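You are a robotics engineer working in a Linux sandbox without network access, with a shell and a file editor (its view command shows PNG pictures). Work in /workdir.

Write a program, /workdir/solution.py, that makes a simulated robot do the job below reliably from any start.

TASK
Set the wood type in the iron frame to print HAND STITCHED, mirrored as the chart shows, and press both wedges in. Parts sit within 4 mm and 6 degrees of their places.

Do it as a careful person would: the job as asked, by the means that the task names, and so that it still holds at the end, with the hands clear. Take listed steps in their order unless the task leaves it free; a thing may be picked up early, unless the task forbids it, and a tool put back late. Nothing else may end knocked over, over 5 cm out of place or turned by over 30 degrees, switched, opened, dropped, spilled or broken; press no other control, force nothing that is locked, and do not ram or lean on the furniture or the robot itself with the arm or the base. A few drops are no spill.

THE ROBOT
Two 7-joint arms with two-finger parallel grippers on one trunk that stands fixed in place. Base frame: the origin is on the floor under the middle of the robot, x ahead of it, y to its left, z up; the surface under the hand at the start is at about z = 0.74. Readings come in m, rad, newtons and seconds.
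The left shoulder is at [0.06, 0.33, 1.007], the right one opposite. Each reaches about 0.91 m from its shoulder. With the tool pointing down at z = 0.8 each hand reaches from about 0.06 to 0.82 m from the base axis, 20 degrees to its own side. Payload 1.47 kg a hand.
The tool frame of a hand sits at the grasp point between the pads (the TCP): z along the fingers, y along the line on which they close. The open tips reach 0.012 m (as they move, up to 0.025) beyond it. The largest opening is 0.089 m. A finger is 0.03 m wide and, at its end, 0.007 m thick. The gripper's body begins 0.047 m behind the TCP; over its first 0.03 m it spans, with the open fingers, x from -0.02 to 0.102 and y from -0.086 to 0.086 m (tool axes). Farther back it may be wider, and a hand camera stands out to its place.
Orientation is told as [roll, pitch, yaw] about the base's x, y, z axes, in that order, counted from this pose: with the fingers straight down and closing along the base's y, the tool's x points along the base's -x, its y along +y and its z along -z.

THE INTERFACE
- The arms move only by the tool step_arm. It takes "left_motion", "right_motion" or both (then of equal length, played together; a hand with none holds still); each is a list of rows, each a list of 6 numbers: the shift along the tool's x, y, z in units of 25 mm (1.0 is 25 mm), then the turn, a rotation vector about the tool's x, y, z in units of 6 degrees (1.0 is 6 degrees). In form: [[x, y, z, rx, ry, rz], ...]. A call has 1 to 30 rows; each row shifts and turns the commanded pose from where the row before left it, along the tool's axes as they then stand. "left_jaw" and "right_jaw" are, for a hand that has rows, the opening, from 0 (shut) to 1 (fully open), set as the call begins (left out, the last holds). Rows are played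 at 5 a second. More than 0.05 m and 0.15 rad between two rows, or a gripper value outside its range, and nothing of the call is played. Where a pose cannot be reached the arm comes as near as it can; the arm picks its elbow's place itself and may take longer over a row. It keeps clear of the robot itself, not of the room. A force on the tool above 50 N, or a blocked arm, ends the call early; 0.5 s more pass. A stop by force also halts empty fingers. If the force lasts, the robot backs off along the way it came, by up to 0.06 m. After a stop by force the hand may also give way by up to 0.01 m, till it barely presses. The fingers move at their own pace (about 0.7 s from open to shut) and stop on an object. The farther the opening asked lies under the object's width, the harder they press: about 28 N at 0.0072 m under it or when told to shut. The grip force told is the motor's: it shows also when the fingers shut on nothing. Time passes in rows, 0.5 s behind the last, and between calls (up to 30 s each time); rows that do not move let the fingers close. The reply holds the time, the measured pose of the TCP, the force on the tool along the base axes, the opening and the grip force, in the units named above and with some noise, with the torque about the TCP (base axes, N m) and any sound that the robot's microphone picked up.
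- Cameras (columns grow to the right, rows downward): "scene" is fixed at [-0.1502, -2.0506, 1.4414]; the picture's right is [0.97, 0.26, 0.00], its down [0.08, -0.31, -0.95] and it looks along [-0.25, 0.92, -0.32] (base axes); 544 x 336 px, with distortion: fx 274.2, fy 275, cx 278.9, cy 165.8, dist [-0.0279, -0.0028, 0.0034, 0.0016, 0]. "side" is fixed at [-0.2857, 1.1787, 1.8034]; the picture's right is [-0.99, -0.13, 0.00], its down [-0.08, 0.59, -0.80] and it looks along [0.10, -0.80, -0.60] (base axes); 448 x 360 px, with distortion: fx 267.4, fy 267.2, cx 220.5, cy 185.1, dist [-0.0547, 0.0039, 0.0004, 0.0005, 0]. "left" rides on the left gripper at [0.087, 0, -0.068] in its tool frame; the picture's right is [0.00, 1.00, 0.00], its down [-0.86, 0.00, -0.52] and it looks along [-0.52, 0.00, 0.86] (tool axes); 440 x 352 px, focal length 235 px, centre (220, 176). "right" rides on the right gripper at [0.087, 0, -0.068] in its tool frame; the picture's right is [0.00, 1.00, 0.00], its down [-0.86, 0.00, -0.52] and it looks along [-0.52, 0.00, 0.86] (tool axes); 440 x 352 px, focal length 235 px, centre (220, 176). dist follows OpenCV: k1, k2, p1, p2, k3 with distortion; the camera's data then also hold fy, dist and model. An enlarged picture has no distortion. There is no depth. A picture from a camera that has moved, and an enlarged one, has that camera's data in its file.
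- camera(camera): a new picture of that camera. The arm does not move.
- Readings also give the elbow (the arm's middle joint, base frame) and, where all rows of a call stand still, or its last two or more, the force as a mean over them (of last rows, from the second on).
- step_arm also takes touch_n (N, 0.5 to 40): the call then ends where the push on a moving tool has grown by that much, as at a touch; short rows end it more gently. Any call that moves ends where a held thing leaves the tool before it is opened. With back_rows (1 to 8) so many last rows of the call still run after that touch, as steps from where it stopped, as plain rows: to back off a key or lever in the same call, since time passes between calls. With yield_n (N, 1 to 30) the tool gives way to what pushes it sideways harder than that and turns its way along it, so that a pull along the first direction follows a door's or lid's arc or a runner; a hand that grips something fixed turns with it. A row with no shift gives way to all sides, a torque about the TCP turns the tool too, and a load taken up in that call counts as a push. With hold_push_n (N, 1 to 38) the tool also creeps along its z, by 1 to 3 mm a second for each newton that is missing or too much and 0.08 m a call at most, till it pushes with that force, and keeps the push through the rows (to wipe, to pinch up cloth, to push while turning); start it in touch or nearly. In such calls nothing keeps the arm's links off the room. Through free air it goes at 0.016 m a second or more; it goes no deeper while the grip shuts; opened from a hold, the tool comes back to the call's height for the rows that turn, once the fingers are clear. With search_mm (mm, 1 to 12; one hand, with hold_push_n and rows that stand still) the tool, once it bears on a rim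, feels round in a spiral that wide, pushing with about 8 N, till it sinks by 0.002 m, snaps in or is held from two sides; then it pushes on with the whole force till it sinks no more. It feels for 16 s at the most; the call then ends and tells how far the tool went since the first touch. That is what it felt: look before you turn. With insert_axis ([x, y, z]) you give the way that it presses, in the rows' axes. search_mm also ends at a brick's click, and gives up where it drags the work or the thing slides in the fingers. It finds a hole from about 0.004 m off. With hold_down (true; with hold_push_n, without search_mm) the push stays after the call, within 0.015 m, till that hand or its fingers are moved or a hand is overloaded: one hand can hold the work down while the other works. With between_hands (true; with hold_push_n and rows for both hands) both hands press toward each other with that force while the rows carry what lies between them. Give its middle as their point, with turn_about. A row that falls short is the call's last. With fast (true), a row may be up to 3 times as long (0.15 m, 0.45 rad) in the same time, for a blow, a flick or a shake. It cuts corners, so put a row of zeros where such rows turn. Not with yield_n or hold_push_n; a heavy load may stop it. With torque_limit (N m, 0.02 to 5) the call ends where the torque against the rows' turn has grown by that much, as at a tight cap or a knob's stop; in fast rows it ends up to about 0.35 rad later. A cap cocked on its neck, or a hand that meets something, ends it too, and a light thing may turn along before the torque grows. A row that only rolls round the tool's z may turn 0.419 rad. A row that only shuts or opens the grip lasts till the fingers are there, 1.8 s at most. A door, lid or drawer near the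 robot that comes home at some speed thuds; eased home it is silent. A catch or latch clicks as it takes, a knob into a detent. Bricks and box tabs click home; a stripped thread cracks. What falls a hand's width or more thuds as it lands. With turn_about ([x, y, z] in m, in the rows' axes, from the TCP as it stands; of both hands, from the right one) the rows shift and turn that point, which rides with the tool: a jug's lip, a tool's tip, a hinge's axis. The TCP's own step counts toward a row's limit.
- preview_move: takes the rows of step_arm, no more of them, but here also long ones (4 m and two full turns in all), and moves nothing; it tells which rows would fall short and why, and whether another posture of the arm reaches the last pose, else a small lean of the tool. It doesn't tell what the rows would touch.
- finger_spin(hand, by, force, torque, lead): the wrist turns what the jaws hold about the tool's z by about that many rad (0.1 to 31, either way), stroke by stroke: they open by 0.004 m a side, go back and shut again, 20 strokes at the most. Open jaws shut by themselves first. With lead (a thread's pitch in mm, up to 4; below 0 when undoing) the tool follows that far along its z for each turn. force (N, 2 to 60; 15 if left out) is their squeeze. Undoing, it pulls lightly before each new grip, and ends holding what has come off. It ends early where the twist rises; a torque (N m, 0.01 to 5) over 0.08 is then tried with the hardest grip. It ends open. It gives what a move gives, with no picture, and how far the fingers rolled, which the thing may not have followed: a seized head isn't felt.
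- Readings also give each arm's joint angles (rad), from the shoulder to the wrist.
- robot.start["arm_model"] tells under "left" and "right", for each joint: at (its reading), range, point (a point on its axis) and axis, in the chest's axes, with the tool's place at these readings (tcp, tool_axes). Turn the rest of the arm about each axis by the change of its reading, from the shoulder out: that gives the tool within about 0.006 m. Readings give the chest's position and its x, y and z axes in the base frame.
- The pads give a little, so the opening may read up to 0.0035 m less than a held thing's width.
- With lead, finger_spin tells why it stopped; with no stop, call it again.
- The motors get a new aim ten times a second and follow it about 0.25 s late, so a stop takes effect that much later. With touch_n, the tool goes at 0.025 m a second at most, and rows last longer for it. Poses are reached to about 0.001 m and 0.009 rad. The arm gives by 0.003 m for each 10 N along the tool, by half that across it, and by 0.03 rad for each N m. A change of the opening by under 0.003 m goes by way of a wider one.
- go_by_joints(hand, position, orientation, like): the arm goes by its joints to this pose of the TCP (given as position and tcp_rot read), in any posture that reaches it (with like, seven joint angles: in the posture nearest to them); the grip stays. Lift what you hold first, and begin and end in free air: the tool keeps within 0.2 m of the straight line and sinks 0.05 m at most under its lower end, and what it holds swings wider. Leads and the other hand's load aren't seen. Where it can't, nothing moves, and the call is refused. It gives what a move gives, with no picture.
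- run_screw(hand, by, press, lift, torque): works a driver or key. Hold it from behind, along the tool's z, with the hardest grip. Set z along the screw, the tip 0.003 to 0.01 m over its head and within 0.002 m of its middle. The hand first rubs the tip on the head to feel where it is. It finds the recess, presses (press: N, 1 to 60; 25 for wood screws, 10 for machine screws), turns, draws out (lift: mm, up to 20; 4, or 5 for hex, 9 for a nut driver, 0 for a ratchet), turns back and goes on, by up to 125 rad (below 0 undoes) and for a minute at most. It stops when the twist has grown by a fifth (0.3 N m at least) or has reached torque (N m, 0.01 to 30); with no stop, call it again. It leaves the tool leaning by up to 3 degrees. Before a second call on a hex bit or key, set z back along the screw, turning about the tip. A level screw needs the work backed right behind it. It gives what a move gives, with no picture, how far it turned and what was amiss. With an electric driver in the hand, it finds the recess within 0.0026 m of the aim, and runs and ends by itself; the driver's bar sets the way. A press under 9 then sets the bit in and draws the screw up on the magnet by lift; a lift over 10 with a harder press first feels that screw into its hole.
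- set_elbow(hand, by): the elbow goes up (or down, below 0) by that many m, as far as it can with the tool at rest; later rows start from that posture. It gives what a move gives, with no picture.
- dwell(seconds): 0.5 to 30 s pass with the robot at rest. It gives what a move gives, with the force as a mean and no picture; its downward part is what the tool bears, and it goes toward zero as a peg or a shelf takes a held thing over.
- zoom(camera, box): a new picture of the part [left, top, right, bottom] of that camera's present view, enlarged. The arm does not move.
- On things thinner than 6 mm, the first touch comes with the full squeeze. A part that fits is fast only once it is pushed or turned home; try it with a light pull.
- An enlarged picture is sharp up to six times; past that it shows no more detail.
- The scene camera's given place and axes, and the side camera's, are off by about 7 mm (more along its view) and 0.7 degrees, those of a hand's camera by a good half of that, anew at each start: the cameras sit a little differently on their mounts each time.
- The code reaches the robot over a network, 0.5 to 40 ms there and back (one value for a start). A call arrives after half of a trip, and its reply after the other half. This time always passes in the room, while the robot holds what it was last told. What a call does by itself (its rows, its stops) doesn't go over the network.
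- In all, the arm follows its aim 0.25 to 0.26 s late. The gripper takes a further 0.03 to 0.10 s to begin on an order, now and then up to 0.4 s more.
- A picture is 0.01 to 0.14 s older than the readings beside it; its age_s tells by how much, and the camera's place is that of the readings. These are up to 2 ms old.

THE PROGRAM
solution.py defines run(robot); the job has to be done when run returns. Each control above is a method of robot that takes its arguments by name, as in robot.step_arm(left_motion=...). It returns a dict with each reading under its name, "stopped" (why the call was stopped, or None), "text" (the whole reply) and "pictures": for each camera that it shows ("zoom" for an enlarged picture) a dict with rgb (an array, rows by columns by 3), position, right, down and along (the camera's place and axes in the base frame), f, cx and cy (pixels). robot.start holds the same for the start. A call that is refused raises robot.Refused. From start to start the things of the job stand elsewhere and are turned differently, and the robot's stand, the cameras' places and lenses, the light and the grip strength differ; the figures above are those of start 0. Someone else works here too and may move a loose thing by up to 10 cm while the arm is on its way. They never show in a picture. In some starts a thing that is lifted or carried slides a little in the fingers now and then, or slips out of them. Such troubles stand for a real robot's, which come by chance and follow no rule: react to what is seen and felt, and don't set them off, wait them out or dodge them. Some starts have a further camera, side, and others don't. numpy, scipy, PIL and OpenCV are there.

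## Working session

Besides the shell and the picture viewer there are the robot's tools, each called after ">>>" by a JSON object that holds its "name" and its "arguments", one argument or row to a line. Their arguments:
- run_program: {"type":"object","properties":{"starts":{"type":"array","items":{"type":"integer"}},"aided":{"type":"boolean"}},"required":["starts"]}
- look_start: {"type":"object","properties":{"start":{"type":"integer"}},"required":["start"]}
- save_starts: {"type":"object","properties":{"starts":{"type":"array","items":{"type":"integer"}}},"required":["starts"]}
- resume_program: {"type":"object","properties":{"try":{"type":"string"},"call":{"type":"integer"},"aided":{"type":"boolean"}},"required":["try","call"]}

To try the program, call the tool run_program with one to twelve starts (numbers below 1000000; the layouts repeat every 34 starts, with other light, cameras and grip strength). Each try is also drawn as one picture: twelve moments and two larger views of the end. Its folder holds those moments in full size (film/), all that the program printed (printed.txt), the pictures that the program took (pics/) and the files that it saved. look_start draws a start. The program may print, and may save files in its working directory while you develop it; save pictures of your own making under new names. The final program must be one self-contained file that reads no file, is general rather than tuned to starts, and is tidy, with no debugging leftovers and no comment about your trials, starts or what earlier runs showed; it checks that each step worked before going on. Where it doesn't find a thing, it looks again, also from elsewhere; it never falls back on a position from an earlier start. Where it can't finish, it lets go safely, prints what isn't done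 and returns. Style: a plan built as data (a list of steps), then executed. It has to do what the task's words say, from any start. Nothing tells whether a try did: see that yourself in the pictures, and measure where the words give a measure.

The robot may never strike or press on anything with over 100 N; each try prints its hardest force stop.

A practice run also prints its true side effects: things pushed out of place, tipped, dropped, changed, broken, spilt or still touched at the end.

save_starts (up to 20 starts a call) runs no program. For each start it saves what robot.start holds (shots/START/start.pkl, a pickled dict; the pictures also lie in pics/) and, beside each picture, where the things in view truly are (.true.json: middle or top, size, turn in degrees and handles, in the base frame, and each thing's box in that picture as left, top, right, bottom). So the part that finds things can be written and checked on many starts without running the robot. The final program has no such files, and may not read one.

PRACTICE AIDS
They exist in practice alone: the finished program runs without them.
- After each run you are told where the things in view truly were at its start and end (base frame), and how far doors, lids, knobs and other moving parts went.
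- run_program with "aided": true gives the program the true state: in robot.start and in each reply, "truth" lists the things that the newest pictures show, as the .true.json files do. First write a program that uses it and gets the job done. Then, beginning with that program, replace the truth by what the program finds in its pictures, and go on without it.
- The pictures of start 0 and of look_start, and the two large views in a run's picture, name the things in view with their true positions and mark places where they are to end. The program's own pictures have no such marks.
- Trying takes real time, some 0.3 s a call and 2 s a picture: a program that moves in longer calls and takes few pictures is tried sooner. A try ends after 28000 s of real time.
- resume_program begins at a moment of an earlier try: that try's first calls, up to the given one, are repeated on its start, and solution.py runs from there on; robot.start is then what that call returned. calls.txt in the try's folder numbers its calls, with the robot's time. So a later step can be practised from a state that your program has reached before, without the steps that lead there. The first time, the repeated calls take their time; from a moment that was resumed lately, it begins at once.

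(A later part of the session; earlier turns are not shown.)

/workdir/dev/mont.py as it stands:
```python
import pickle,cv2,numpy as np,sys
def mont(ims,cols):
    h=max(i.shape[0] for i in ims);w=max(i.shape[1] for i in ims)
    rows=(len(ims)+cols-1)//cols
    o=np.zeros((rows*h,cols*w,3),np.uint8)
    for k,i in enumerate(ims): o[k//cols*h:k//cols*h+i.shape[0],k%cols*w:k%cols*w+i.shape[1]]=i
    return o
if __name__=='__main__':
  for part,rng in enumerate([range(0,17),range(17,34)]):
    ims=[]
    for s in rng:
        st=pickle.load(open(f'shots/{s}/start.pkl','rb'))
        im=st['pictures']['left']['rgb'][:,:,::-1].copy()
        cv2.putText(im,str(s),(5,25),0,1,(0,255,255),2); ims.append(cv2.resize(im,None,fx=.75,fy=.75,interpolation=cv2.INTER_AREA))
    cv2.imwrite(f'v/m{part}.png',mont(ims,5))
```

```bash
cd /workdir && cat src/i_job.py dev/trace.py dev/mk.sh dev/lg.sh dev/ins.py dev/dump.py dev/lst2.py
```

```text
# ---------------------------------------------------------------- handling the parts

# The room that the hand wants round it; the second is for when nothing else will do.
MARGINS = (1.2 * MM, -1.5 * MM)


class Worker(Scout):
    """Takes parts up, puts them down and sets them in the frame."""

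    def pick(self, part, move):
        """Takes the part as planned. Returns False, with empty fingers, where it lies otherwise than was thought."""
        hand, grip, opening, joints = move.hold
        expected, just_seen = copy.copy(part), part.just_seen
        self.hover(hand, part.to_base(move.offset), part.axes @ grip.turn, joints, opening)
        seen = self.confirm(part, [hand.view(2, part.position)])
        part.just_seen = False
        if not seen and not just_seen:
            raise Setback(f"{part.name} is not where it was", part.position, ROUND_ABOUT)
        if (part.name != expected.name or np.linalg.norm(part.position - expected.position) > 4 * MM
                or angle_between(part.axes, expected.axes) > 0.15):
            return False
        place, tool = part.to_base(move.offset), part.axes @ grip.turn
        stopped = (hand.glide(place + way_out(tool) * 0.03, tool, touch_n=6)
                   or hand.glide(place, tool, pace=0.005, touch_n=5))
        if stopped and np.linalg.norm(hand.pose[0] - place) > 2.5 * MM:
            self.scene.misses.append((place, tool))
            raise Setback(f"the fingers did not get round {part.name}", part.position)
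        hand.rest(3, 0.0)
        if abs(hand.opening - grip.width) > (3 * MM if part.sure else 7 * MM):
            hand.rest(3, max(opening, hand.opening + 5 * MM))
            self.scene.misses.append((place, tool))
            part.lead = 0.0
            raise Setback(f"the fingers did not close on {part.name}", part.position)
        self.scene.parts.remove(part)
        hand.grip = grip
        hand.note_held(part)
        return True

    def carry(self, hand, move):
        """Brings the load over the move's end and sees how it sits in the fingers there."""
        self.hover(hand, *hand.pose_for(move.end.position, move.end.axes), move.joints)
        return hand.look_at_load()

    def way_for_load(self, hand, stances):
        return best_transfer(hand.held, [present_hold(hand)], stances, self.scene, -0.5 * MM)

    def release(self, hand, end):
        """Lets go of the load, which is to rest like end, draws back and sees that it does."""
        part = hand.load.at(np.r_[hand.held.position[:2], end.position[2]], end.axes)
        part.just_seen = part.pressed = False
        hand.rest(3, hand.grip.width + RELEASE_GAP)
        hand.load = None
        self.scene.parts.append(part)
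        position, tool = hand.pose
        hand.glide(position + way_out(tool) * HOVER, pace=0.012)
        view = hand.view(2, part.position)
        if self.scene.frame.covers(part.position, 0):
            self.sight_frame([view])
        if not self.confirm(part, [view]):
            raise Setback(f"{part.name} does not rest as it was put", part.position)

    def lower(self, hand, move, insist=False):
        """Puts the load down in the open. Unless it is to insist, it keeps the load where that lands too high."""
        place, tool = hand.pose_for(move.end.position, move.end.axes)
        if not hand.glide(place + 0.02 * Z, tool, touch_n=6):
            hand.glide(place - 2 * MM * Z, tool, pace=0.003, touch_n=3.5)
        if hand.pose[0][2] - place[2] > 4 * MM and not insist:
            self.scene.misses.append((place, tool))
            raise Setback(f"{hand.load.name} met something on its way down", move.end.position)
        self.release(hand, move.end)

    def put_away(self, hand):
        """Puts the load down in the open, as it is held now."""
        self.rise(hand)
        hand.look_at_load()
        held, goal = hand.held, self.scene.frame.position
        move = self.way_for_load(hand, open_stances(held, [hand], self.scene, goal))
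        if move is None:
            spot = next(iter(open_spots(held, [hand], self.scene, goal, None)[0]), held.position * [1, 1, 0] + TABLE_Z * Z)
            end = held.at(spot + Z * (np.abs(held.axes[2]) @ held.half), held.axes)
            move = Transfer(0, present_hold(hand), None, end, hand.reading("joint angles"), False)
        self.carry(hand, move)
        self.lower(hand, move, insist=True)

    def aim(self, hand, slot, left, up):
        """The tool pose that has the load so far to the left of its place and so far above it."""
        frame = self.scene.frame
        axes = min(frame.axes @ slot.turns, key=lambda axes: angle_between(axes, hand.held.axes))
        return hand.pose_for(frame.to_base(slot.place + [-left, 0, up]), axes)

    def enter(self, hand, slot, left):
        """Brings the load down into the channel, so far to the left of its place."""
        def height():
            return hand.pose[0][2] - self.aim(hand, slot, left, 0)[0][2]

        over_rim = CHANNEL_DEPTH + 2.5 * MM
        for attempt in range(4):
            hand.glide(*self.aim(hand, slot, left, over_rim), pace=0.005, touch_n=5)
            if height() > over_rim + 3 * MM:
                break
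            self.sight_frame([hand.look_at_load()], hand.held)
            for _ in range(3):
                place, tool = self.aim(hand, slot, left, over_rim)
                if abs((place - hand.pose[0]) @ self.scene.frame.axes[:, 1]) < 0.35 * MM:
                    break
                hand.glide(place, tool, touch_n=5)
            hand.glide(*self.aim(hand, slot, left, MM), pace=0.002, touch_n=4)
            if attempt and 6.5 * MM < height() < over_rim:
                hand.rest(2, hold_push_n=5, search_mm=2.5)
            if height() < 5.5 * MM:
                return
        self.scene.misses.append(hand.pose)
        raise Setback(f"{slot} does not go in", self.scene.frame.to_base(slot.place))

    def insert(self, hand, slot):
        """Sets the load in its slot: type is slid up against its neighbour, a wedge is pushed into the gap."""
        frame, before = self.scene.frame, self.scene.row(slot.row)[-1:]
        lag = sum(max(SLOTS[slot.row][slot.index - 1].place[0] - frame.to_local(part.position)[0], 0) for part in before)
        if slot.name == "wedge":
            self.enter(hand, slot, lag / 2)
            hand.glide(*self.aim(hand, slot, lag / 2, -3 * MM), pace=MM, touch_n=9)
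        else:
            self.enter(hand, slot, lag + 3 * MM)
            hand.glide(*self.aim(hand, slot, -0.3 * MM, MM), pace=MM, touch_n=3)
        axes = self.aim(hand, slot, 0, 0)[1] @ hand.load.axes
        self.release(hand, hand.load.at(self.scene.frame.to_base(slot.place), axes))

    def transfer(self, part, move, slot=None):
        """Carries out one pick and place, if the part still lies and then sits in the fingers as it must for that."""
        hand, end = move.hold.hand, move.end
        if not self.pick(part, move):
            return
        view = self.carry(hand, move)
        if move.final:
            self.sight_frame([view], hand.held)
        stance = (slot_stance(slot, self.scene.frame) if move.final
                  else Stance(end.position[None], end.axes[None], np.zeros(1), False))
        if not self.way_for_load(hand, [stance]):
            self.put_away(hand)
        elif move.final:
            self.insert(hand, slot)
        else:
            self.lower(hand, move)

    def move_aside(self, parts, margins=MARGINS):
        """Moves the first of the parts that can be taken into the open. Returns whether there was one."""
        scene = self.scene
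        for margin, part in itertools.product(margins, parts):
            if margin > 0 and is_buried(part, scene):
                continue
            holds = holds_for(part, self.hands, scene, scene.boxes(but=part), margin)
            stances = open_stances(part, self.hands, scene, scene.frame.position, but=part)
            move = best_transfer(part, holds, stances, scene, MARGINS[0])
            if move:
                self.transfer(part, move)
                return True
        return False

    def push_down(self, wedge, force):
        """Presses on the wedge's knob with the shut fingertips. Returns how far above its seat it then stands."""
        knob = wedge.position * [1, 1, 0] + Z * (self.scene.frame.position[2] - CHANNEL_DEPTH + 2 * WEDGE_HALF[2])
        headings, tilts = grid(HEADINGS, np.radians([0, 15, 30])).T
        tools = spin(Z, headings) @ spin(Y, -tilts) @ TOOL_DOWN
        places = knob - tools[:, :, 2] * finger_reach(0) + tools[:, :, 0] * (0.012 * np.sign(tilts))[:, None]
        options = []
        for hand in self.hands:
            joints, costs = postures(hand.arm, places, tools, self.scene)
            costs += 10 * tilts + 0.15 * np.abs(joints - hand.reading("joint angles")).max(1)
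            options += zip(costs, itertools.repeat(hand), places, tools, joints)
        cost, hand, place, tool, joints = min(options, key=lambda option: option[0])
        if not np.isfinite(cost):
            raise Setback("the wedge is out of reach")
        self.hover(hand, place, tool, joints, 2 * MM)
        hand.glide(place + 0.012 * Z, tool, opening=0.0, touch_n=6)
        hand.glide(place - 0.0004 * force * Z, tool, pace=0.002, touch_n=force)
        height = hand.pose[0][2] - place[2]
        self.rise(hand)
        return height


# ---------------------------------------------------------------- the job

Step = namedtuple("Step", "title action tries")


class Job(Worker):
    """The steps of the job. Each does the next thing that it needs, and returns True once nothing is left to do."""

    def __init__(self, robot):
        super().__init__(robot)
        self.refused = robot.Refused
        self.doubts = []

    def look_over(self):
        self.survey()
        return True

    def read_unclear(self):
        unclear = [part for part in self.scene.parts if not part.sure and not part.just_seen]
        if unclear:
            self.explore(unclear[0].position, CLOSE_BY)
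            unclear[0].just_seen = True
        return not unclear

    def seek(self):
        """Tries the next thing that may bring a missing piece to light."""
        if not self.read_unclear():
            return
        if self.move_aside([part for part in self.scene.loose() if not part.sure and part.name not in SPARES]):
            return
        if not self.puzzles:
            return self.survey()
        place, *rest = self.puzzles
        self.explore(place, CLOSE_BY)
        self.puzzles = rest

    def clear_frame(self):
        strays = sorted(self.scene.strays(), key=lambda part: -part.position[2])
        if strays and not self.move_aside(strays):
            raise Setback("what lies in the frame cannot be taken", strays[0].position)
        return not strays

    def fill(self, slot):
        """Sets the row up to this slot."""
        scene = self.scene
        if not self.clear_frame():
            return False
        count = len(scene.row(slot.row))
        if count > slot.index:
            return True
        slot = SLOTS[slot.row][count]
        parts = [part for part in scene.loose() if part.name == slot.name and part.sure]
        if not parts:
            self.seek()
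            return False
        for margin in MARGINS:
            plans = [(plan_transfers(part, slot, self.hands, scene, margin), part)
                     for part in parts if margin < 0 or not is_buried(part, scene)]
            plans = [(moves, part) for moves, part in plans if moves]
            if plans:
                moves, part = min(plans, key=lambda plan: sum(move.cost for move in plan[0]))
                self.transfer(part, moves[0], slot)
                return False
            around = [other for other in scene.loose() if other is not parts[0] and other.name not in SPARES
                      and other.distance(parts[0].corners()).min() < 0.03]
            if self.move_aside(sorted(around, key=lambda other: other.distance(parts[0].position)), [margin]):
                return False
        raise Setback(f"there is no way to take {slot.name}", parts[0].position)

    def press(self, slot):
        """Presses the row's wedge home."""
        if not self.fill(slot):
            return False
        wedge = self.scene.row(slot.row)[slot.index]
        for force in (12, 25):
            wedge.pressed = wedge.pressed or self.push_down(wedge, force) < 0.7 * MM
        if not wedge.pressed:
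            raise Setback(f"{slot} does not go home", wedge.position)
        return True

    def check(self):
        """Looks at the forme from all sides; what is amiss is put right before the next look."""
        if not (all(self.fill(row[-2]) for row in SLOTS.values()) and all(self.press(row[-1]) for row in SLOTS.values())):
            return False
        self.explore(self.scene.frame.position, 0.1)
        return not self.scene.strays() and all(len(self.scene.row(row)) == len(SLOTS[row]) for row in SLOTS)

    def tidy_up(self):
        """Puts down what is still held, and looks again where something went wrong."""
        for hand in self.hands:
            if hand.load:
                self.put_away(hand)
        while self.doubts:
            self.explore(*self.doubts.pop())

    def perform(self, step):
        for _ in range(step.tries):
            try:
                self.tidy_up()
                if step.action(self):
                    return True
            except (Setback, self.refused) as trouble:
                print(f"While trying to {step.title}: {trouble}")
                if getattr(trouble, "place", None) is not None:
                    self.doubts.append((trouble.place, trouble.radius))
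        return False

    def withdraw(self):
        """Lets go of what is still held, where it stands safely, and takes both hands clear."""
        self.doubts.clear()
        for hand in self.hands:
            if hand.load:
                hand.glide(hand.pose[0] * [1, 1, 0] + TABLE_Z * Z, pace=0.005, touch_n=4)
                hand.rest(3, hand.grip.width + RELEASE_GAP)
                hand.load = None
            self.park(hand)
        return True


def make_plan():
    plan = [Step("look over the bench", Job.look_over, 3),
            Step("read the unclear pieces", Job.read_unclear, 12),
            Step("clear the frame", Job.clear_frame, 25)]
    for *type_slots, _ in SLOTS.values():
        plan += [Step(f"set {slot}", functools.partial(Job.fill, slot=slot), 25) for slot in type_slots]
    for *_, slot in SLOTS.values():
        plan += [Step(f"set {slot}", functools.partial(Job.fill, slot=slot), 25),
                 Step(f"press {slot}", functools.partial(Job.press, slot=slot), 6)]
    return plan + [Step("check the forme", Job.check, 25)]


def run(robot):
    job, plan = Job(robot), make_plan()
    for _ in range(3):
        undone = list(itertools.dropwhile(job.perform, plan))
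        if not undone:
            break
    job.perform(Step("take the hands clear", Job.withdraw, 3))
    for step in undone:
        print("Not done:", step.title)
    if not undone:
        print("The type is set and both wedges are pressed in.")


# ======================= DEV TRACE =======================
_setbacks = [0]; _MAX_SETBACKS = 6
import os, pickle, time as _time, traceback, collections, resource
np.set_printoptions(precision=2, suppress=True, linewidth=200)
_log = None; _job = None; _depth = [0]; _recent = collections.deque(maxlen=5); _dumps = [0]; _calls=[0]; _truth={}
def _now(): return max(h.reply['time'] for h in _job.hands) if _job else 0
def P(*a): print('%6.1f #%d' % (_now(), _calls[0]), '  ' * _depth[0], *a, file=_log, flush=True)
def _d(p):
    if isinstance(p, Part):
        up = np.abs(p.axes[2]).argmax()
        return '<%s %s%s t%.0f %s yaw%.0f cr%.2f ld%.0f>' % (p.name, '+-'[int(p.axes[2, up] < 0)], 'xyz'[up], np.degrees(np.arccos(min(1, abs(p.axes[2, up])))),
            np.round(p.position * 1e3, 1), np.degrees(np.arctan2(p.axes[1, up - 2], p.axes[0, up - 2])), p.credit, p.lead)
    if isinstance(p, Transfer):
        return '{%s c%.1f w%.0f tiltB%.0f %s %s}' % (p.hold.hand.name, p.cost, p.hold.grip.width * 1e3, np.degrees(tilt_of(p.end.axes @ p.hold.grip.turn)), 'FINAL' if p.final else 'stage', np.round(p.end.position * 1e3))
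    if isinstance(p, Hand): return p.name
    if isinstance(p, View): return 'view'
    if isinstance(p, (list, tuple)): return '[' + ' '.join(_d(x) for x in p[:4]) + ('..%d' % len(p) if len(p) > 4 else '') + ']'
    if isinstance(p, np.ndarray): return str(np.round(p * 1e3, 1)) if p.ndim == 1 else 'arr'
    if isinstance(p, float): return '%.4f' % p
    return str(p)
def _box(b): return b and dict(vars(b), cls=type(b).__name__)
def _dump(tag, views=None):
    sc = _job.scene; _dumps[0] += 1
    if _dumps[0] > 40: return
    vs = [dict(png=cv2.imencode('.jpg', v.rgb, [1, 97])[1], f=v.f, centre=v.centre, told=v.told, mount=v.mount.copy(), opening=v.opening, wood=v.wood) for v in (views or _recent)]
    name = 'd%02d_%s.pkl' % (_dumps[0], tag)
    pickle.dump(dict(views=vs, frame=sc.frame and sc.frame.values, trays=[_box(t) for t in sc.trays], chart=_box(sc.chart), parts=[_box(p) for p in sc.parts], misses=sc.misses,
                     hands=[dict(pose=h.pose, load=_box(h.load), grip=h.grip and tuple(h.grip), mount=h.mount, wood=h.wood, joints=h.reading('joint angles')) for h in _job.hands]), open(name, 'wb'))
    P('dumped', name)
def _wrap(cls, name, before=True, after=None):
    f = getattr(cls, name)
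    def g(self, *a, **k):
        if before: P(name, *map(_d, a))
        _depth[0] += 1; t = _time.process_time()
        try: r = f(self, *a, **k)
        except Setback as e:
            if not hasattr(e, 'seen'): e.seen = 1; _setbacks[0] += 1; P('SETBACK', e); _dump('setback')
            raise
        finally: _depth[0] -= 1
        if after: after(self, r, _time.process_time() - t, *a, **k)
        return r
    setattr(cls, name, g)
def _stock(self, r, t, views, point, radius):
    P('stock cpu %.1f' % t, len(r), 'puzzles', ''.join(sorted(p.name[0] for p in self.scene.parts)))
    for p in self.scene.parts:
        if np.linalg.norm((p.position - point)[:2]) < radius: P('     ', _d(p))
    if radius == EVERYWHERE: P('mounts', *[h.mount * 1e3 for h in self.hands], 'frame', self.scene.frame.values * [1e3, 1e3, 57.3], 'chart', self.scene.chart is not None, len(self.scene.trays))
    if radius < EVERYWHERE or _SAVE_SURVEY: _dump('stock', views)
_SAVE_SURVEY = True
for _n in ('survey', 'explore', 'park'): _wrap(Scout, _n, before=_n != 'park')
_wrap(Scout, 'fly', False)
_wrap(Scout, 'take_stock', False, _stock)
for _n in ('transfer', 'insert', 'lower', 'put_away', 'release', 'enter'): _wrap(Worker, _n)
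_wrap(Worker, 'pick', False, lambda s, r, t, part, move: P('picked', r, 'opening %.1f' % (move.hold.hand.opening * 1e3), 'F', move.hold.hand.reading('wrist_force')))
_wrap(Worker, 'push_down', True, lambda s, r, t, w, f: P('height %.2f' % (r * 1e3), 'snaps', [h.snaps for h in s.hands]))
for _n in ('seek',): _wrap(Job, _n)
_confirm = Scout.confirm
def _c(self, part, views, *a):
    old = copy.copy(part); r = _confirm(self, part, views, *a)
    if len(views) == 1 or not r: P('confirm', r, _d(part), 'moved', _d(part.position - old.position), '%.1f deg' % np.degrees(angle_between(part.axes, old.axes)),
        'local', _d(self.scene.frame.to_local(part.position)) if self.scene.frame.covers(part.position, 0) else '')
    return r
Scout.confirm = _c
_ff = fit_frame
def fit_frame(frame, *a, **k):
    new, share = _ff(frame, *a, **k); P('frame', np.r_[frame.to_local(new.position)[:2] * 1e3, np.degrees(new.values[2] - frame.values[2])], 'share %.2f' % share); return new, share
_fh = fit_held
def fit_held(part, view, tool):
    r = _fh(part, view, tool)
    P('held', r and ('shift', _d((r.position - part.position) @ tool), 'turn', np.degrees(turn_between(part.axes, r.axes) @ tool), 'cr %.2f' % r.credit))
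    if r is None: _dump('held', [view])
    return r
_pt = plan_transfers
def plan_transfers(part, slot, hands, scene, margin):
    t = _time.process_time(); r = _pt(part, slot, hands, scene, margin); P('plan', _d(part), 'm%.1f' % (margin * 1e3), *map(_d, r), 'cpu %.1f' % (_time.process_time() - t)); return r
_view = Hand.view
def _v(self, *a):
    v = _view(self, *a); _recent.append(v); return v
Hand.view = _v
_play = Hand.play
def _p(self, rows, opening=None, **o):
    r = _play(self, rows, opening, **o)
    extra = [l[:150] for l in self.reply['text'].split('\n') if l.startswith('heard') or 'fell short' in l or 'short' in l]
    if r or extra or (o.keys() & {'touch_n', 'search_mm'} and self.load and _job.scene.frame.covers(self.pose[0], 0.02)):
        at = _d(_job.scene.frame.to_local(self.held.position)) if self.load else _d(self.pose[0])
        P('  move', len(rows), {k: v for k, v in o.items()}, at, 'F', self.reading('wrist_force'), (r or '')[:75], *extra)
    return r
Hand.play = _p
_perform = Job.perform
def _pf(self, step):
    P('STEP', step.title); r = _perform(self, step)
    if not r: P('STEP FAILED')
    return r
Job.perform = _pf
_init = Job.__init__
def _i(self, robot):
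    global _job
    _init(self, robot); _job = self
Job.__init__ = _i
class _Counting:
    def __init__(s, r): s.r = r; s.start = r.start; s.Refused = r.Refused
    def __getattr__(s, n):
        f = getattr(s.r, n)
        def g(**k):
            _calls[0] += 1
            if _setbacks[0] > _MAX_SETBACKS or _now() > 1500 or os.path.exists('/workdir/STOP'): raise RuntimeError('dev abort')
            try: return f(**k)
            except s.Refused as e: P('REFUSED', n, str(e)[:200]); raise
        return g
_run = run
def run(robot):
    global _log
    _log = open('log.txt', 'w'); t = _time.time()
    try: _run(_Counting(robot))
    except Exception: P(traceback.format_exc()); _dump('crash'); raise
    P('END real %.0f cpu %.0f mem %.0f' % (_time.time() - t, _time.process_time(), resource.getrusage(0).ru_maxrss / 1e3))
cd /workdir; cat src/*.py dev/trace.py > solution.py; python -c "import ast;ast.parse(open('solution.py').read())" && wc -l solution.py
# usage: lg.sh run from to
sed -n "$2,$3p" /workdir/runs/$1/log.txt | sed 's/stopped in row/STOP/; s/the force on the tool changed by as much as.*//; s/array//g; s/  */ /g' | cut -c1-190
import sys,re,glob
import numpy as np
for f in sorted(glob.glob('/workdir/runs/%s*/log.txt'%sys.argv[1])):
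    print(f.split('/')[-2]); cur=None
    for l in open(f):
        m=re.search(r'insert (\w+) (\w+)',l)
        if m: cur=[m.group(1)[0],m.group(2).ljust(5)]; 
        if cur is None: continue
        m=re.search(r"held \('shift', '\[(.*?)\]', 'turn', array\(\[(.*?)\]",l)
        if m: cur.append('h(%s,%s,%.0f)'%(*m.group(1).split()[1:],float(m.group(2).split(',')[1])))
        if 'held None' in l: cur.append('hNone')
        m=re.search(r"move \d+ \{(.*?)\} \[(.*?)\] F \[.*?\] (stopped)?",l)
        if m:
            x,y,z=map(float,m.group(2).split()); k={"'touch_n': 5":'a',"'touch_n': 4":'D',"'touch_n': 3":'s',"'touch_n': 9":'p'}.get(m.group(1),'SEARCH')
            cur.append('%s%s(%+.1f,%.1f)'%(k,'!'*bool(m.group(3)),y-np.sign(y)*24,z))
        if 'snap' in l: cur.append('snap')
        if 'confirm' in l or 'SETBACK' in l:
            m=re.search(r'cr([\d.]+).*local \[(.*?)\]',l); print('  ',*cur,'=>',m.groups() if m else l.split('SETBACK')[-1].strip()[:30]); cur=None
import sys; sys.path.insert(0,'/workdir/dev')
from data import *
import re
L=lib(); globals().update(L)
def unbox(d):
    if not d: return None
    d=dict(d); c=L[d.pop('cls')]; b=c.__new__(c); vars(b).update(d); return b
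class R_: pass
def undump(f):
    f=glob.glob(f)[0]
    D=pickle.load(open(f,'rb')); s=int(re.search(r'start(\d+)',f).group(1))
    sc=Scene(); sc.frame=None if D['frame'] is None else Frame(*D['frame']); sc.trays=[unbox(t) for t in D['trays']]; sc.chart=unbox(D['chart']); sc.parts=[unbox(p) for p in D['parts']]; sc.misses=D['misses']
    views=[]
    for v in D['views']:
        w=View.__new__(View); w.rgb=cv2.imdecode(v['png'],1); w.f=v['f']; w.centre=v['centre']; w.size=np.array(w.rgb.shape[1::-1]); w.told=v['told']; w.mount=v['mount']; w.opening=v['opening']; w.wood=v['wood']; w.refresh(); views.append(w)
    r=R_(); r.start=pickle.load(open(f'/workdir/shots/{s%34}/start.pkl','rb')); r.Refused=KeyError
    if 'arm' in D: r.start.update(D['arm'])
    job=Job(r); job.scene=sc
    for h,d in zip(job.hands,D['hands']):
        h.mount[:]=d['mount']; h.wood=d['wood']; h.load=unbox(d['load']); h.grip=d['grip'] and Grip(*d['grip']); h.reply=dict(r.start)
        h.reply[h.name+'_position']=d['pose'][0]-h.mount[6:]; h.reply[h.name+'_tcp_rot']=Rotation.from_matrix(d['pose'][1]@TOOL_DOWN).as_euler('xyz'); h.reply[h.name+'_joint angles']=d['joints']
        if h.load: h.reply[h.name+'_grip_width']=h.grip.width
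    return job,sc,views
def D(p):
    up=np.abs(p.axes[2]).argmax()
    return '<%s %s%s t%.0f %s cr%.2f ld%.0f>'%(p.name,'+-'[int(p.axes[2,up]<0)],'xyz'[up],np.degrees(np.arccos(min(1,abs(p.axes[2,up])))),np.round(p.position*1e3,1),p.credit,p.lead)
def show(views,out='v/a.png',parts=(),cols=3,w=660):
    ims=[]
    for v in views:
        im=v.rgb[:,:,::-1].copy()
        for p in parts:
            pts,_=p.edges(v)
            for q in v.project(p.to_base(pts*p.half)): cv2.circle(im,tuple(np.round(q).astype(int).tolist()),1,(0,255,0),-1)
        ims.append(cv2.resize(im,(w,w*4//5),interpolation=cv2.INTER_AREA))
    cv2.imwrite('/workdir/'+out,mont(ims,cols))
import json,glob,sys,pickle,numpy as np
def things(s):
    th={}
    for f in glob.glob(f'shots/{s}/pics/*.true.json'):
        for t in json.load(open(f))['things']:
            th[(t['name'],tuple(t['centre']))]=t
    return [th[k] for k in sorted(th)]
if __name__=='__main__':
  allp=[]
  for s in range(34):
    th=things(s)
    st=pickle.load(open(f'shots/{s}/start.pkl','rb'))
    fr=[t for t in th if 'frame' in t['name']][0]
    P=np.array([t['centre'] for t in th]); allp.append(P)
    print('==',s,len(th),'side' in st['pictures'],'frame',fr['centre'],fr['yaw'],fr['tilt'],'x',P[:,0].min(),P[:,0].max(),'y',P[:,1].min(),P[:,1].max())
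    c=np.array(fr['centre']);a=np.radians(fr['yaw']);R=np.array([[np.cos(a),np.sin(a)],[-np.sin(a),np.cos(a)]])
    for t in th:
        l=R@(np.array(t['centre'])-c)[:2]
        if t is not fr and (t['tilt']>0 or (abs(l[0])<.11 and abs(l[1])<.065)): print('     ',t['name'],'loc',np.round(l*1000),t['centre'][2],'yaw',(t['yaw']-fr['yaw']+180)%360-180,'tilt',t['tilt'],t['foot_top_z'])
```

View /workdir/start0/pics/000_scene.png

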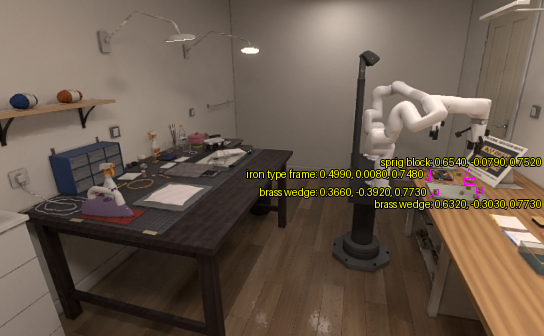

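```bash
cd /workdir && ls runs | tail -12; ls runs/014_start3; python dev/ins.py 014; cat dev/data.py dev/ed.py dev/t_plan.py
```

```text
008_start33
008_start9
009_start7
010_start7
011_start7
012_start0
012_start7
013_start7
014_start0
014_start3
014_start7
014_start9
calls.txt
d01_stock.pkl
d02_stock.pkl
d03_held.pkl
d04_setback.pkl
d05_stock.pkl
d06_stock.pkl
d07_stock.pkl
d08_stock.pkl
d09_stock.pkl
d10_stock.pkl
d11_stock.pkl
d12_stock.pkl
d13_stock.pkl
d14_stock.pkl
d15_stock.pkl
d16_stock.pkl
d17_stock.pkl
d18_stock.pkl
d19_stock.pkl
d20_stock.pkl
d21_stock.pkl
d22_stock.pkl
d23_stock.pkl
d24_stock.pkl
d25_stock.pkl
d26_stock.pkl
d27_stock.pkl
d28_stock.pkl
d29_stock.pkl
d30_setback.pkl
d31_stock.pkl
d32_held.pkl
d33_held.pkl
d34_held.pkl
d35_setback.pkl
d36_stock.pkl
d37_stock.pkl
film
film.png
log.txt
pics
printed.txt
solution.py
014_start0
   r H     a(+0.5,14.7) h(-0.2,0.2,-0) D(-0.1,3.2) s(-0.6,3.0) => ('1.21', '67.3 23.7  1.5')
014_start3
   l H     a(-0.1,14.0) h(0.1,-0.4,0) D!(-0.6,11.9) a(+0.4,12.8) h(-0.5,0.3,-0) a(-1.0,15.6) a(+0.5,13.5) a(-0.5,13.8) D(+0.2,2.0) s(+1.0,2.1) => ('1.09', '67.4 25.   1.5')
   l A     a(-0.5,12.8) h(-0.2,-0.8,-2) D!(-0.4,11.0) a(-0.6,14.5) h(-0.,1.3,1) a(-0.1,13.8) D(+0.6,3.5) s!(+0.3,2.2) => ('0.95', '46.9 24.1  1.5')
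   r N     a(+1.3,16.5) h(-0.1,-0.2,-0) a(-0.4,13.0) D(-0.3,1.9) s(+0.5,2.4) => ('0.95', '26.7 24.5  1.5')
   l D     a(+0.5,14.9) h(-0.,-0.9,-9) a(+0.6,14.1) a(-0.2,12.6) D(+0.9,3.2) s!(-0.1,2.0) => ('1.07', ' 6.4 23.6  1.5')
   r sprig a(-1.7,15.8) h(-0.2,-0.2,0) a(-0.1,14.0) D(+0.3,3.4) s(+0.4,2.2) => ('1.00', '-30.8  24.4   1.5')
   r S     a(-0.3,13.0) h(-0.2,1.5,0) D(+0.4,1.9) s(+0.4,2.0) => ('1.13', ' 69.1 -24.5   1.5')
   r T     a!(+1.7,12.2) h(0.1,-4.7,-13) a!(+1.2,17.0) a!(+2.0,17.7) a!(+1.8,17.7) D!(+2.1,17.7) a(-0.8,14.0) h(-0.1,4.4,9) a(+0.7,13.8) a(-1.0,13.8) a(+0.1,13.7) D(+0.1,2.6) s(+0.4,2.7) => ('1.09', ' 52.  -23.6   1.5')
   r I     a(-2.5,15.8) h(-0.2,-0.6,-0) a(+0.0,14.7) D!(-1.1,1.9) s(-0.1,2.7) => ('0.96', ' 37.3 -23.6   1.5')
   r T     a(-3.6,12.2) h(0.,-0.3,0) a(-0.2,14.1) D(+0.0,3.1) s(+0.0,2.2) => ('0.99', ' 23.3 -24.2   1.5')
   l C     a(-0.6,13.9) h(0.2,0.5,-1) a(-1.0,13.9) a(-0.8,14.2) a(-1.0,14.2) D!(-0.8,6.3) s!(-0.9,6.3) => ('1.12', '  5.6 -23.6   1.5')
   l H     a(+0.2,14.6) h(-0.2,-0.6,-11) a(-0.5,13.1) D(+0.5,4.3) s(+0.6,1.3) => ('1.00', '-14.4 -23.5   1.5')
   l E     a(-1.0,13.5) h(0.4,-2.7,-1) a(+0.8,14.5) a(+0.8,14.8) a(-0.1,14.7) D!(-0.6,14.7) a(-0.1,14.6) hNone D!(+0.5,14.6) a(-0.4,14.8) h(0.2,0.1,-0) D!(-0.4,14.7) a(+0.7,14.8) hNone a(-0.4,14.6) a(-0.4,14.6) D!(-0.6,14.6) => E (place 7 from the right in t
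   r E     a(+0.5,14.6) h(0.,-0.6,-1) a(-0.1,15.7) D!(-0.1,1.3) s(-0.3,1.7) => ('1.08', '-33.1 -24.5   1.5')
   l D     a(-0.4,15.0) h(0.,0.3,-0) D(-0.1,2.1) s(+0.3,2.3) => ('0.93', '-50.2 -23.8   1.5')
   r wedge a(-1.8,20.4) h(0.3,-0.4,-2) a(+0.5,18.7) a(-0.5,19.5) a(+0.0,19.9) D(+0.2,9.5) p!(+0.2,8.1) snap => ('0.66', '-70.1  23.9   7. ')
   r wedge a(-1.2,17.9) h(0.,0.2,0) a(-0.1,19.9) D!(-0.1,8.9) p!(-0.2,7.7) snap => ('0.77', '-70.2 -24.2   7. ')
014_start7
   l H     a(-0.8,15.6) h(-1.,0.3,-0) a(+0.7,13.9) a(-0.3,13.9) a(-0.3,13.7) D!(+0.5,10.3) a(-0.7,13.0) h(-0.2,-0.2,-0) a(+0.3,15.2) D!(+0.0,10.6) SEARCH!(-2.2,0.4) s!(-1.9,0.4) => ('1.09', '62.4 24.1  1.5')
   l H     a(-1.2,13.8) h(1.2,-0.4,-0) a(+0.1,14.5) D(+0.5,2.5) s(+0.9,2.0) => ('1.10', '67.2 24.1  1.5')
   l A     a(-0.2,14.8) h(-0.2,0.6,1) D(+0.0,2.3) s(-0.2,2.8) => ('1.13', '46.2 24.2  1.5')
   r N     a(-0.2,13.7) h(-0.2,-0.4,0) D(-0.1,2.9) s(-0.1,2.4) => ('1.15', '27.  23.5  1.5')
   l D     a(-0.2,13.1) h(0.2,0.4,1) D(+0.4,2.8) s(+0.0,1.7) => ('1.12', ' 7.7 23.9  1.5')
   r sprig a(+0.7,13.6) h(0.3,-0.3,-0) a(-0.5,15.0) a(+1.0,13.7) a(-0.4,13.8) D(-0.2,2.8) s(-0.2,2.5) => ('0.99', '-31.7  23.4   1.5')
   r S     a(+0.5,13.5) h(0.5,0.,1) D(+0.4,3.4) s(+0.6,2.5) => ('1.02', ' 69.4 -24.7   1.5')
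   r T     a(-0.3,13.8) h(0.,0.1,-1) D(-0.1,2.3) s(+0.0,2.6) => ('0.96', ' 52.  -23.9   1.5')
   r I     a(+0.5,13.7) h(-0.1,-0.4,1) a(-0.2,14.4) a(+0.1,13.7) D(+0.0,2.3) s(-0.1,2.8) => ('1.01', ' 38.5 -24.1   1.5')
   r T     a(+0.1,13.5) h(-0.2,-0.7,1) D(-0.1,3.0) s!(-0.2,3.8) => ('1.11', ' 23.2 -24.4   1.5')
   r C     a(-0.8,13.1) h(0.3,-0.5,-0) D(+0.5,2.9) s(+0.1,2.4) => ('0.98', '  5.1 -24.    1.5')
   l H     a(-0.6,13.9) h(0.1,0.1,1) a(+0.5,13.6) a(-0.7,13.7) a(+0.4,14.6) D(-0.3,2.2) s(-0.1,3.1) => ('1.17', '-14.1 -24.4   1.5')
   l E     a(-0.5,13.5) h(0.1,-0.5,0) D(-0.3,2.7) s(+0.6,2.7) => ('1.15', '-33.8 -23.6   1.5')
   l D     a(+0.1,14.5) h(-0.1,0.7,1) a(-0.1,14.2) D(+0.2,2.4) s(+0.2,2.7) => ('1.20', '-50.9 -24.3   1.5')
   l wedge a(-0.6,19.2) h(-0.4,0.5,3) a(+0.0,19.8) D!(+0.1,10.1) p!(-0.2,8.9) snap => ('0.77', '-70.2  23.9   7. ')
   r wedge a(-0.1,20.2) h(0.2,-0.5,-6) D!(+0.2,10.3) p(+0.4,9.7) => ('0.64', '-68.4 -23.9   7. ')
   l E     a(+1.6,12.8) h(0.1,0.2,0) a(-0.5,15.2) a(+0.6,13.6) a(-0.4,13.6) D(+0.4,3.2) s(-0.1,1.7) => ('1.09', '-32.4 -24.3   1.5')
   l D     a(+1.0,14.4) h(-0.1,0.3,1) a(-0.2,14.5) D(-0.1,1.8) s(+0.2,3.2) => ('1.13', '-50.2 -24.1   1.5')
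   l wedge a(+0.6,21.3) h(-0.2,-1.8,-6) a(+0.0,19.5) D(+0.2,9.6) p!(+0.3,9.5) => ('0.75', '-67.2 -23.4   7. ')
   l I     a(-0.7,13.1) h(0.3,0.3,1) a(+0.8,14.6) a(-0.2,13.3) D(-0.4,3.2) s(-0.5,2.0) => ('1.15', ' 37.6 -24.5   1.5')
014_start9
   l H     a(-0.8,13.2) h(0.6,0.,-0) a(-0.6,14.4) a(-0.7,14.2) a(+0.4,13.0) D(-0.2,2.9) s!(+0.1,2.9) => ('1.17', '67.4 23.4  1.5')
   l A     a(+0.3,16.0) h(0.2,-0.9,-3) a(-1.0,15.1) a(+0.2,13.7) D!(+0.0,13.6) a(+1.4,14.5) h(0.2,0.2,0) a(+0.0,13.6) D!(-0.1,4.2) s!(-0.2,4.2) => ('1.20', '45.7 24.5  1.5')
   l N     a!(+0.6,25.7) => N (place 3 from the right in t
   l N     a(+0.1,14.4) h(0.2,0.2,0) a(+0.0,12.9) D!(-0.8,9.8) a(-0.3,15.0) h(0.3,0.1,0) a(+0.6,13.8) a(-0.6,14.1) a(+0.7,13.9) D(-0.1,2.4) s(-0.1,1.8) => ('1.05', '26.7 24.3  1.5')
   r D     a(-0.9,14.5) h(0.2,-0.2,0) a(-0.6,13.8) a(+0.4,15.0) D!(+0.3,11.5) a(+0.0,13.1) h(0.2,0.4,-0) D(+0.3,3.5) s(+0.4,2.2) => ('1.11', ' 7.9 24.1  1.5')
   l sprig a(+0.5,15.5) h(-0.1,0.1,-0) a(+0.2,13.1) D!(-0.5,3.6) s!(+0.1,3.3) => ('1.19', '-31.   24.4   1.5')
   r S     a(+2.5,14.1) h(-0.6,-0.4,1) a(-0.1,13.5) D(+0.2,3.0) s(+0.0,2.6) => ('1.08', ' 67.5 -24.7   1.5')
   r T     a(+0.4,15.5) h(-0.4,0.1,2) D(-0.3,2.8) s!(-0.3,2.7) => ('0.98', ' 46.9 -24.2   1.5')
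   r T     a(+1.7,15.0) h(0.,-0.4,-1) a(-0.8,14.4) a(-0.5,14.6) a(+0.8,13.0) D!(+0.6,10.7) a(+0.7,14.3) h(-0.4,-0.5,0) a(-0.1,14.5) D(-0.4,3.4) s(-0.6,2.3) => ('1.13', ' 50.6 -23.9   1.5')
   r I     a(+0.2,13.5) h(-0.2,-0.3,-0) D(+0.2,4.6) s(-0.7,2.1) => ('0.90', ' 37.5 -24.3   1.5')
   l T     a(+1.7,13.7) h(0.1,-0.4,1) a(-0.4,14.8) D!(+0.2,4.3) s!(+0.3,4.3) => ('1.14', ' 22.  -23.5   1.5')
   l C     a(+0.5,18.0) => C (place 5 from the right in t
   r C     a(-2.2,12.1) h(0.2,-0.1,-0) a(-0.2,14.5) D!(+0.4,10.6) a(+0.8,14.5) h(0.2,0.,0) a(-0.5,13.3) a(+0.4,13.2) a(+0.3,14.3) D(+0.0,3.2) s(+0.4,3.3) => ('1.05', '  5.8 -23.5   1.5')
   l H     a(-0.6,12.9) h(0.,0.7,2) a(+0.9,14.6) a(-1.4,14.5) a(+0.3,13.5) D!(-0.1,11.4) a(+0.7,15.1) h(0.2,-0.,-1) a(+0.7,13.5) a(-1.3,13.1) a(-0.5,14.0) D(+0.2,3.4) s(-0.2,2.6) => ('1.12', '-14.  -23.5   1.5')
   l E     a!(-2.1,27.1) => E (place 7 from the right in t
   r E     a(-0.2,15.1) h(0.1,-0.5,-1) a(+0.5,13.3) D(-0.1,2.0) s(-1.0,3.5) => ('1.06', '-32.8 -24.3   1.5')
   l D     a!(+0.6,13.4) h(0.4,0.7,1) a(-0.2,13.7) D!(+0.2,11.9) a(+0.0,14.0) h(0.2,0.4,-0) D!(+0.2,11.4) SEARCH!(-0.1,2.1) s(+0.0,2.2) => ('1.10', '-50.1 -23.5   1.5')
   l wedge a(-1.3,19.8) h(-0.6,-1.7,-8) a(+1.0,19.1) a(+0.4,19.7) D!(-0.1,13.7) a(+0.4,19.2) h(-0.4,-1.6,-9) a(+0.8,21.2) a(+0.8,18.5) a(-0.2,20.1) D!(-0.1,14.1) SEARCH!(-1.8,10.9) p!(-0.7,10.9) => ('0.69', '-72.5  24.6   7. ')
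import pickle,glob,sys,os,numpy as np
sys.path.insert(0,'/workdir/dev')
from mont import mont
from lst2 import things
np.set_printoptions(precision=2,suppress=True,linewidth=170)
def lib(upto='z'):
    g={}
    src=''.join(open(f).read() for f in sorted(glob.glob('/workdir/src/*.py')) if os.path.basename(f)[0]<=upto)
    open('/tmp/lib_%d.py'%os.getpid(),'w').write(src)
    exec(compile(src,'/tmp/lib_%d.py'%os.getpid(),'exec'),g); return {k:v for k,v in g.items() if k[:2]!='__'}
def load(L,s,cal=True):
    f=f'/workdir/data/{s}.pkl'
    if not os.path.exists(f):
        d=pickle.load(open(glob.glob(f'/workdir/runs/008_start{s}/survey.pkl')[0],'rb'))
        vs=[(v['hand'],v['kind'],L['stitch'](v['pics'][0],v['pics'][1:],3 if v['kind']=='survey' else 2)) for v in d['views']]
        pickle.dump(vs,open(f,'wb'))
    mounts={'left':np.zeros(9),'right':np.zeros(9)}
    if cal and os.path.exists(f+'.cal'): mounts=pickle.load(open(f+'.cal','rb'))[0]
    out=[]
    for h,k,p in pickle.load(open(f,'rb')):
        v=L['View'](p,mounts[h],0.0889); v.kind=k; v.hand=h; out.append(v)
    return out,mounts
STARTS=[1,3,9,10,11,12,18,23,27,28,32,33]
import cv2
def crops(views,part,r=0.035,n=6,px=240,lines=None,draw=True):
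    got=[]
    for i,v in enumerate(views):
        p=v.project(part.position)
        if v.shows(p,10):
            rr=r/v.pixel_size(part.position); k=px/2/rr
            im=cv2.warpAffine(v.rgb,np.array([[k,0,px/2-k*p[0]],[0,k,px/2-k*p[1]]]),(px,px),flags=cv2.INTER_CUBIC)[:,:,::-1].copy()
            if lines:
                for e in lines[i].ends[lines[i].live]: cv2.line(im,*[tuple(((q-p)*k+px/2).astype(int).tolist()) for q in e],(255,255,0),1)
            if draw:
                pts,_=part.edges(v)
                for q in v.project(part.to_base(pts*part.half)): cv2.circle(im,tuple(np.round((q-p)*k+px/2).astype(int).tolist()),1,(0,255,0),-1)
            got.append((rr,im))
    got.sort(key=lambda g:-g[0]); g=[x[1] for x in got[:n]]
    return g+[np.zeros((px,px,3),np.uint8)]*(n-len(g))
def sub(f,a,b):
    f='/workdir/'+f; s=open(f).read(); assert s.count(a)==1,(f,a,s.count(a)); open(f,'w').write(s.replace(a,b))
def between(f,a,b,new):
    f='/workdir/'+f; s=open(f).read(); assert s.count(a)==1,(f,a,s.count(a)); i=s.index(a); j=s.index(b,i+1) if b else len(s); open(f,'w').write(s[:i]+new+s[j:])
import sys,time; sys.path.insert(0,'dev')
from data import *
L=lib(); globals().update(L)
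def scene_of(s):
    fv,tr,ch,ps=pickle.load(open(f'data/{s}.scene','rb'))
    sc=Scene(); sc.frame=Frame(*fv); sc.trays=[Box(*t) for t in tr]; sc.chart=ch and Box(*ch)
    for b,n,lead in ps:
        p=Wedge(*b[:2]) if n=='wedge' else Block(*b)
        p.name=n; p.lead=lead; sc.parts.append(p)
    return sc
class R: pass
def desc(p,sc):
    up=np.abs(p.axes[2]).argmax()
    return '%s up=%s%s tilt %.0f at %s'%(p.name,'+-'[int(p.axes[2,up]<0)],'xyz'[up],np.degrees(np.arccos(min(1,abs(p.axes[2,up])))),np.round(p.position*1e3))
def mv(m):
    t=m.end.axes@m.hold.grip.turn
    return '%s c%.1f w%.0f tiltB%.0f'%(m.hold.hand.name[0],m.cost,m.hold.grip.width*1e3,np.degrees(tilt_of(t)))
if __name__=='__main__':
  for s in [int(a) for a in sys.argv[1:]] or STARTS:
    sc=scene_of(s); r=R(); r.start=pickle.load(open(f'shots/{s}/start.pkl','rb'))
    hands=[Hand(r,n) for n in('left','right')]
    t0=time.time(); n=0
    print('== start',s,'frame',sc.frame.values,'strays',[desc(p,sc) for p in sc.strays()])
    def aside(p):
        holds=holds_for(p,hands,sc,sc.boxes(but=p),1.2*MM) or holds_for(p,hands,sc,sc.boxes(but=p),-1.5*MM)
        m=best_transfer(p,holds,open_stances(p,hands,sc,sc.frame.position,but=p),sc,1.2*MM)
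        print('   aside',desc(p,sc),len(holds),m and mv(m))
        if m: p.position,p.axes=m.end.position,m.end.axes
    for p in sorted(sc.strays(),key=lambda p:-p.position[2]): aside(p); n+=1
    slots=[x for row in SLOTS for x in SLOTS[row][:-1]]+[SLOTS[row][-1] for row in SLOTS]
    for slot in slots:
        t=time.time()
        c=[p for p in sc.loose() if p.name==slot.name]
        plans=[(plan_transfers(p,slot,hands,sc,1.2*MM),p) for p in c]
        plans=[(sum(m.cost for m in pl),pl,p) for pl,p in plans if pl]
        if not plans:
            print('  NO PLAN',slot,[(desc(p,sc),is_buried(p,sc),len(holds_for(p,hands,sc,sc.boxes(but=p),1.2*MM))) for p in c],'%.1fs'%(time.time()-t))
            if not c: c=[Block([0,0,0],np.eye(3),size_of(slot.name)/2)]; c[0].name=slot.name; sc.parts+=c
            g=slot_stance(slot,sc.frame); c[0].position,c[0].axes=g.positions[0],g.axes[0]
            continue
        _,pl,p=min(plans,key=lambda x:x[0]); n+=len(pl)
        if len(pl)>1 or pl[0].cost>8 or is_buried(p,sc): print('  ',desc(p,sc),'buried'*int(is_buried(p,sc)),'|',' ; '.join(mv(m) for m in pl),'%.1fs'%(time.time()-t))
        p.position,p.axes=pl[-1].end.position,pl[-1].end.axes
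    print('  transfers',n,'cpu %.0f'%(time.time()-t0))
```

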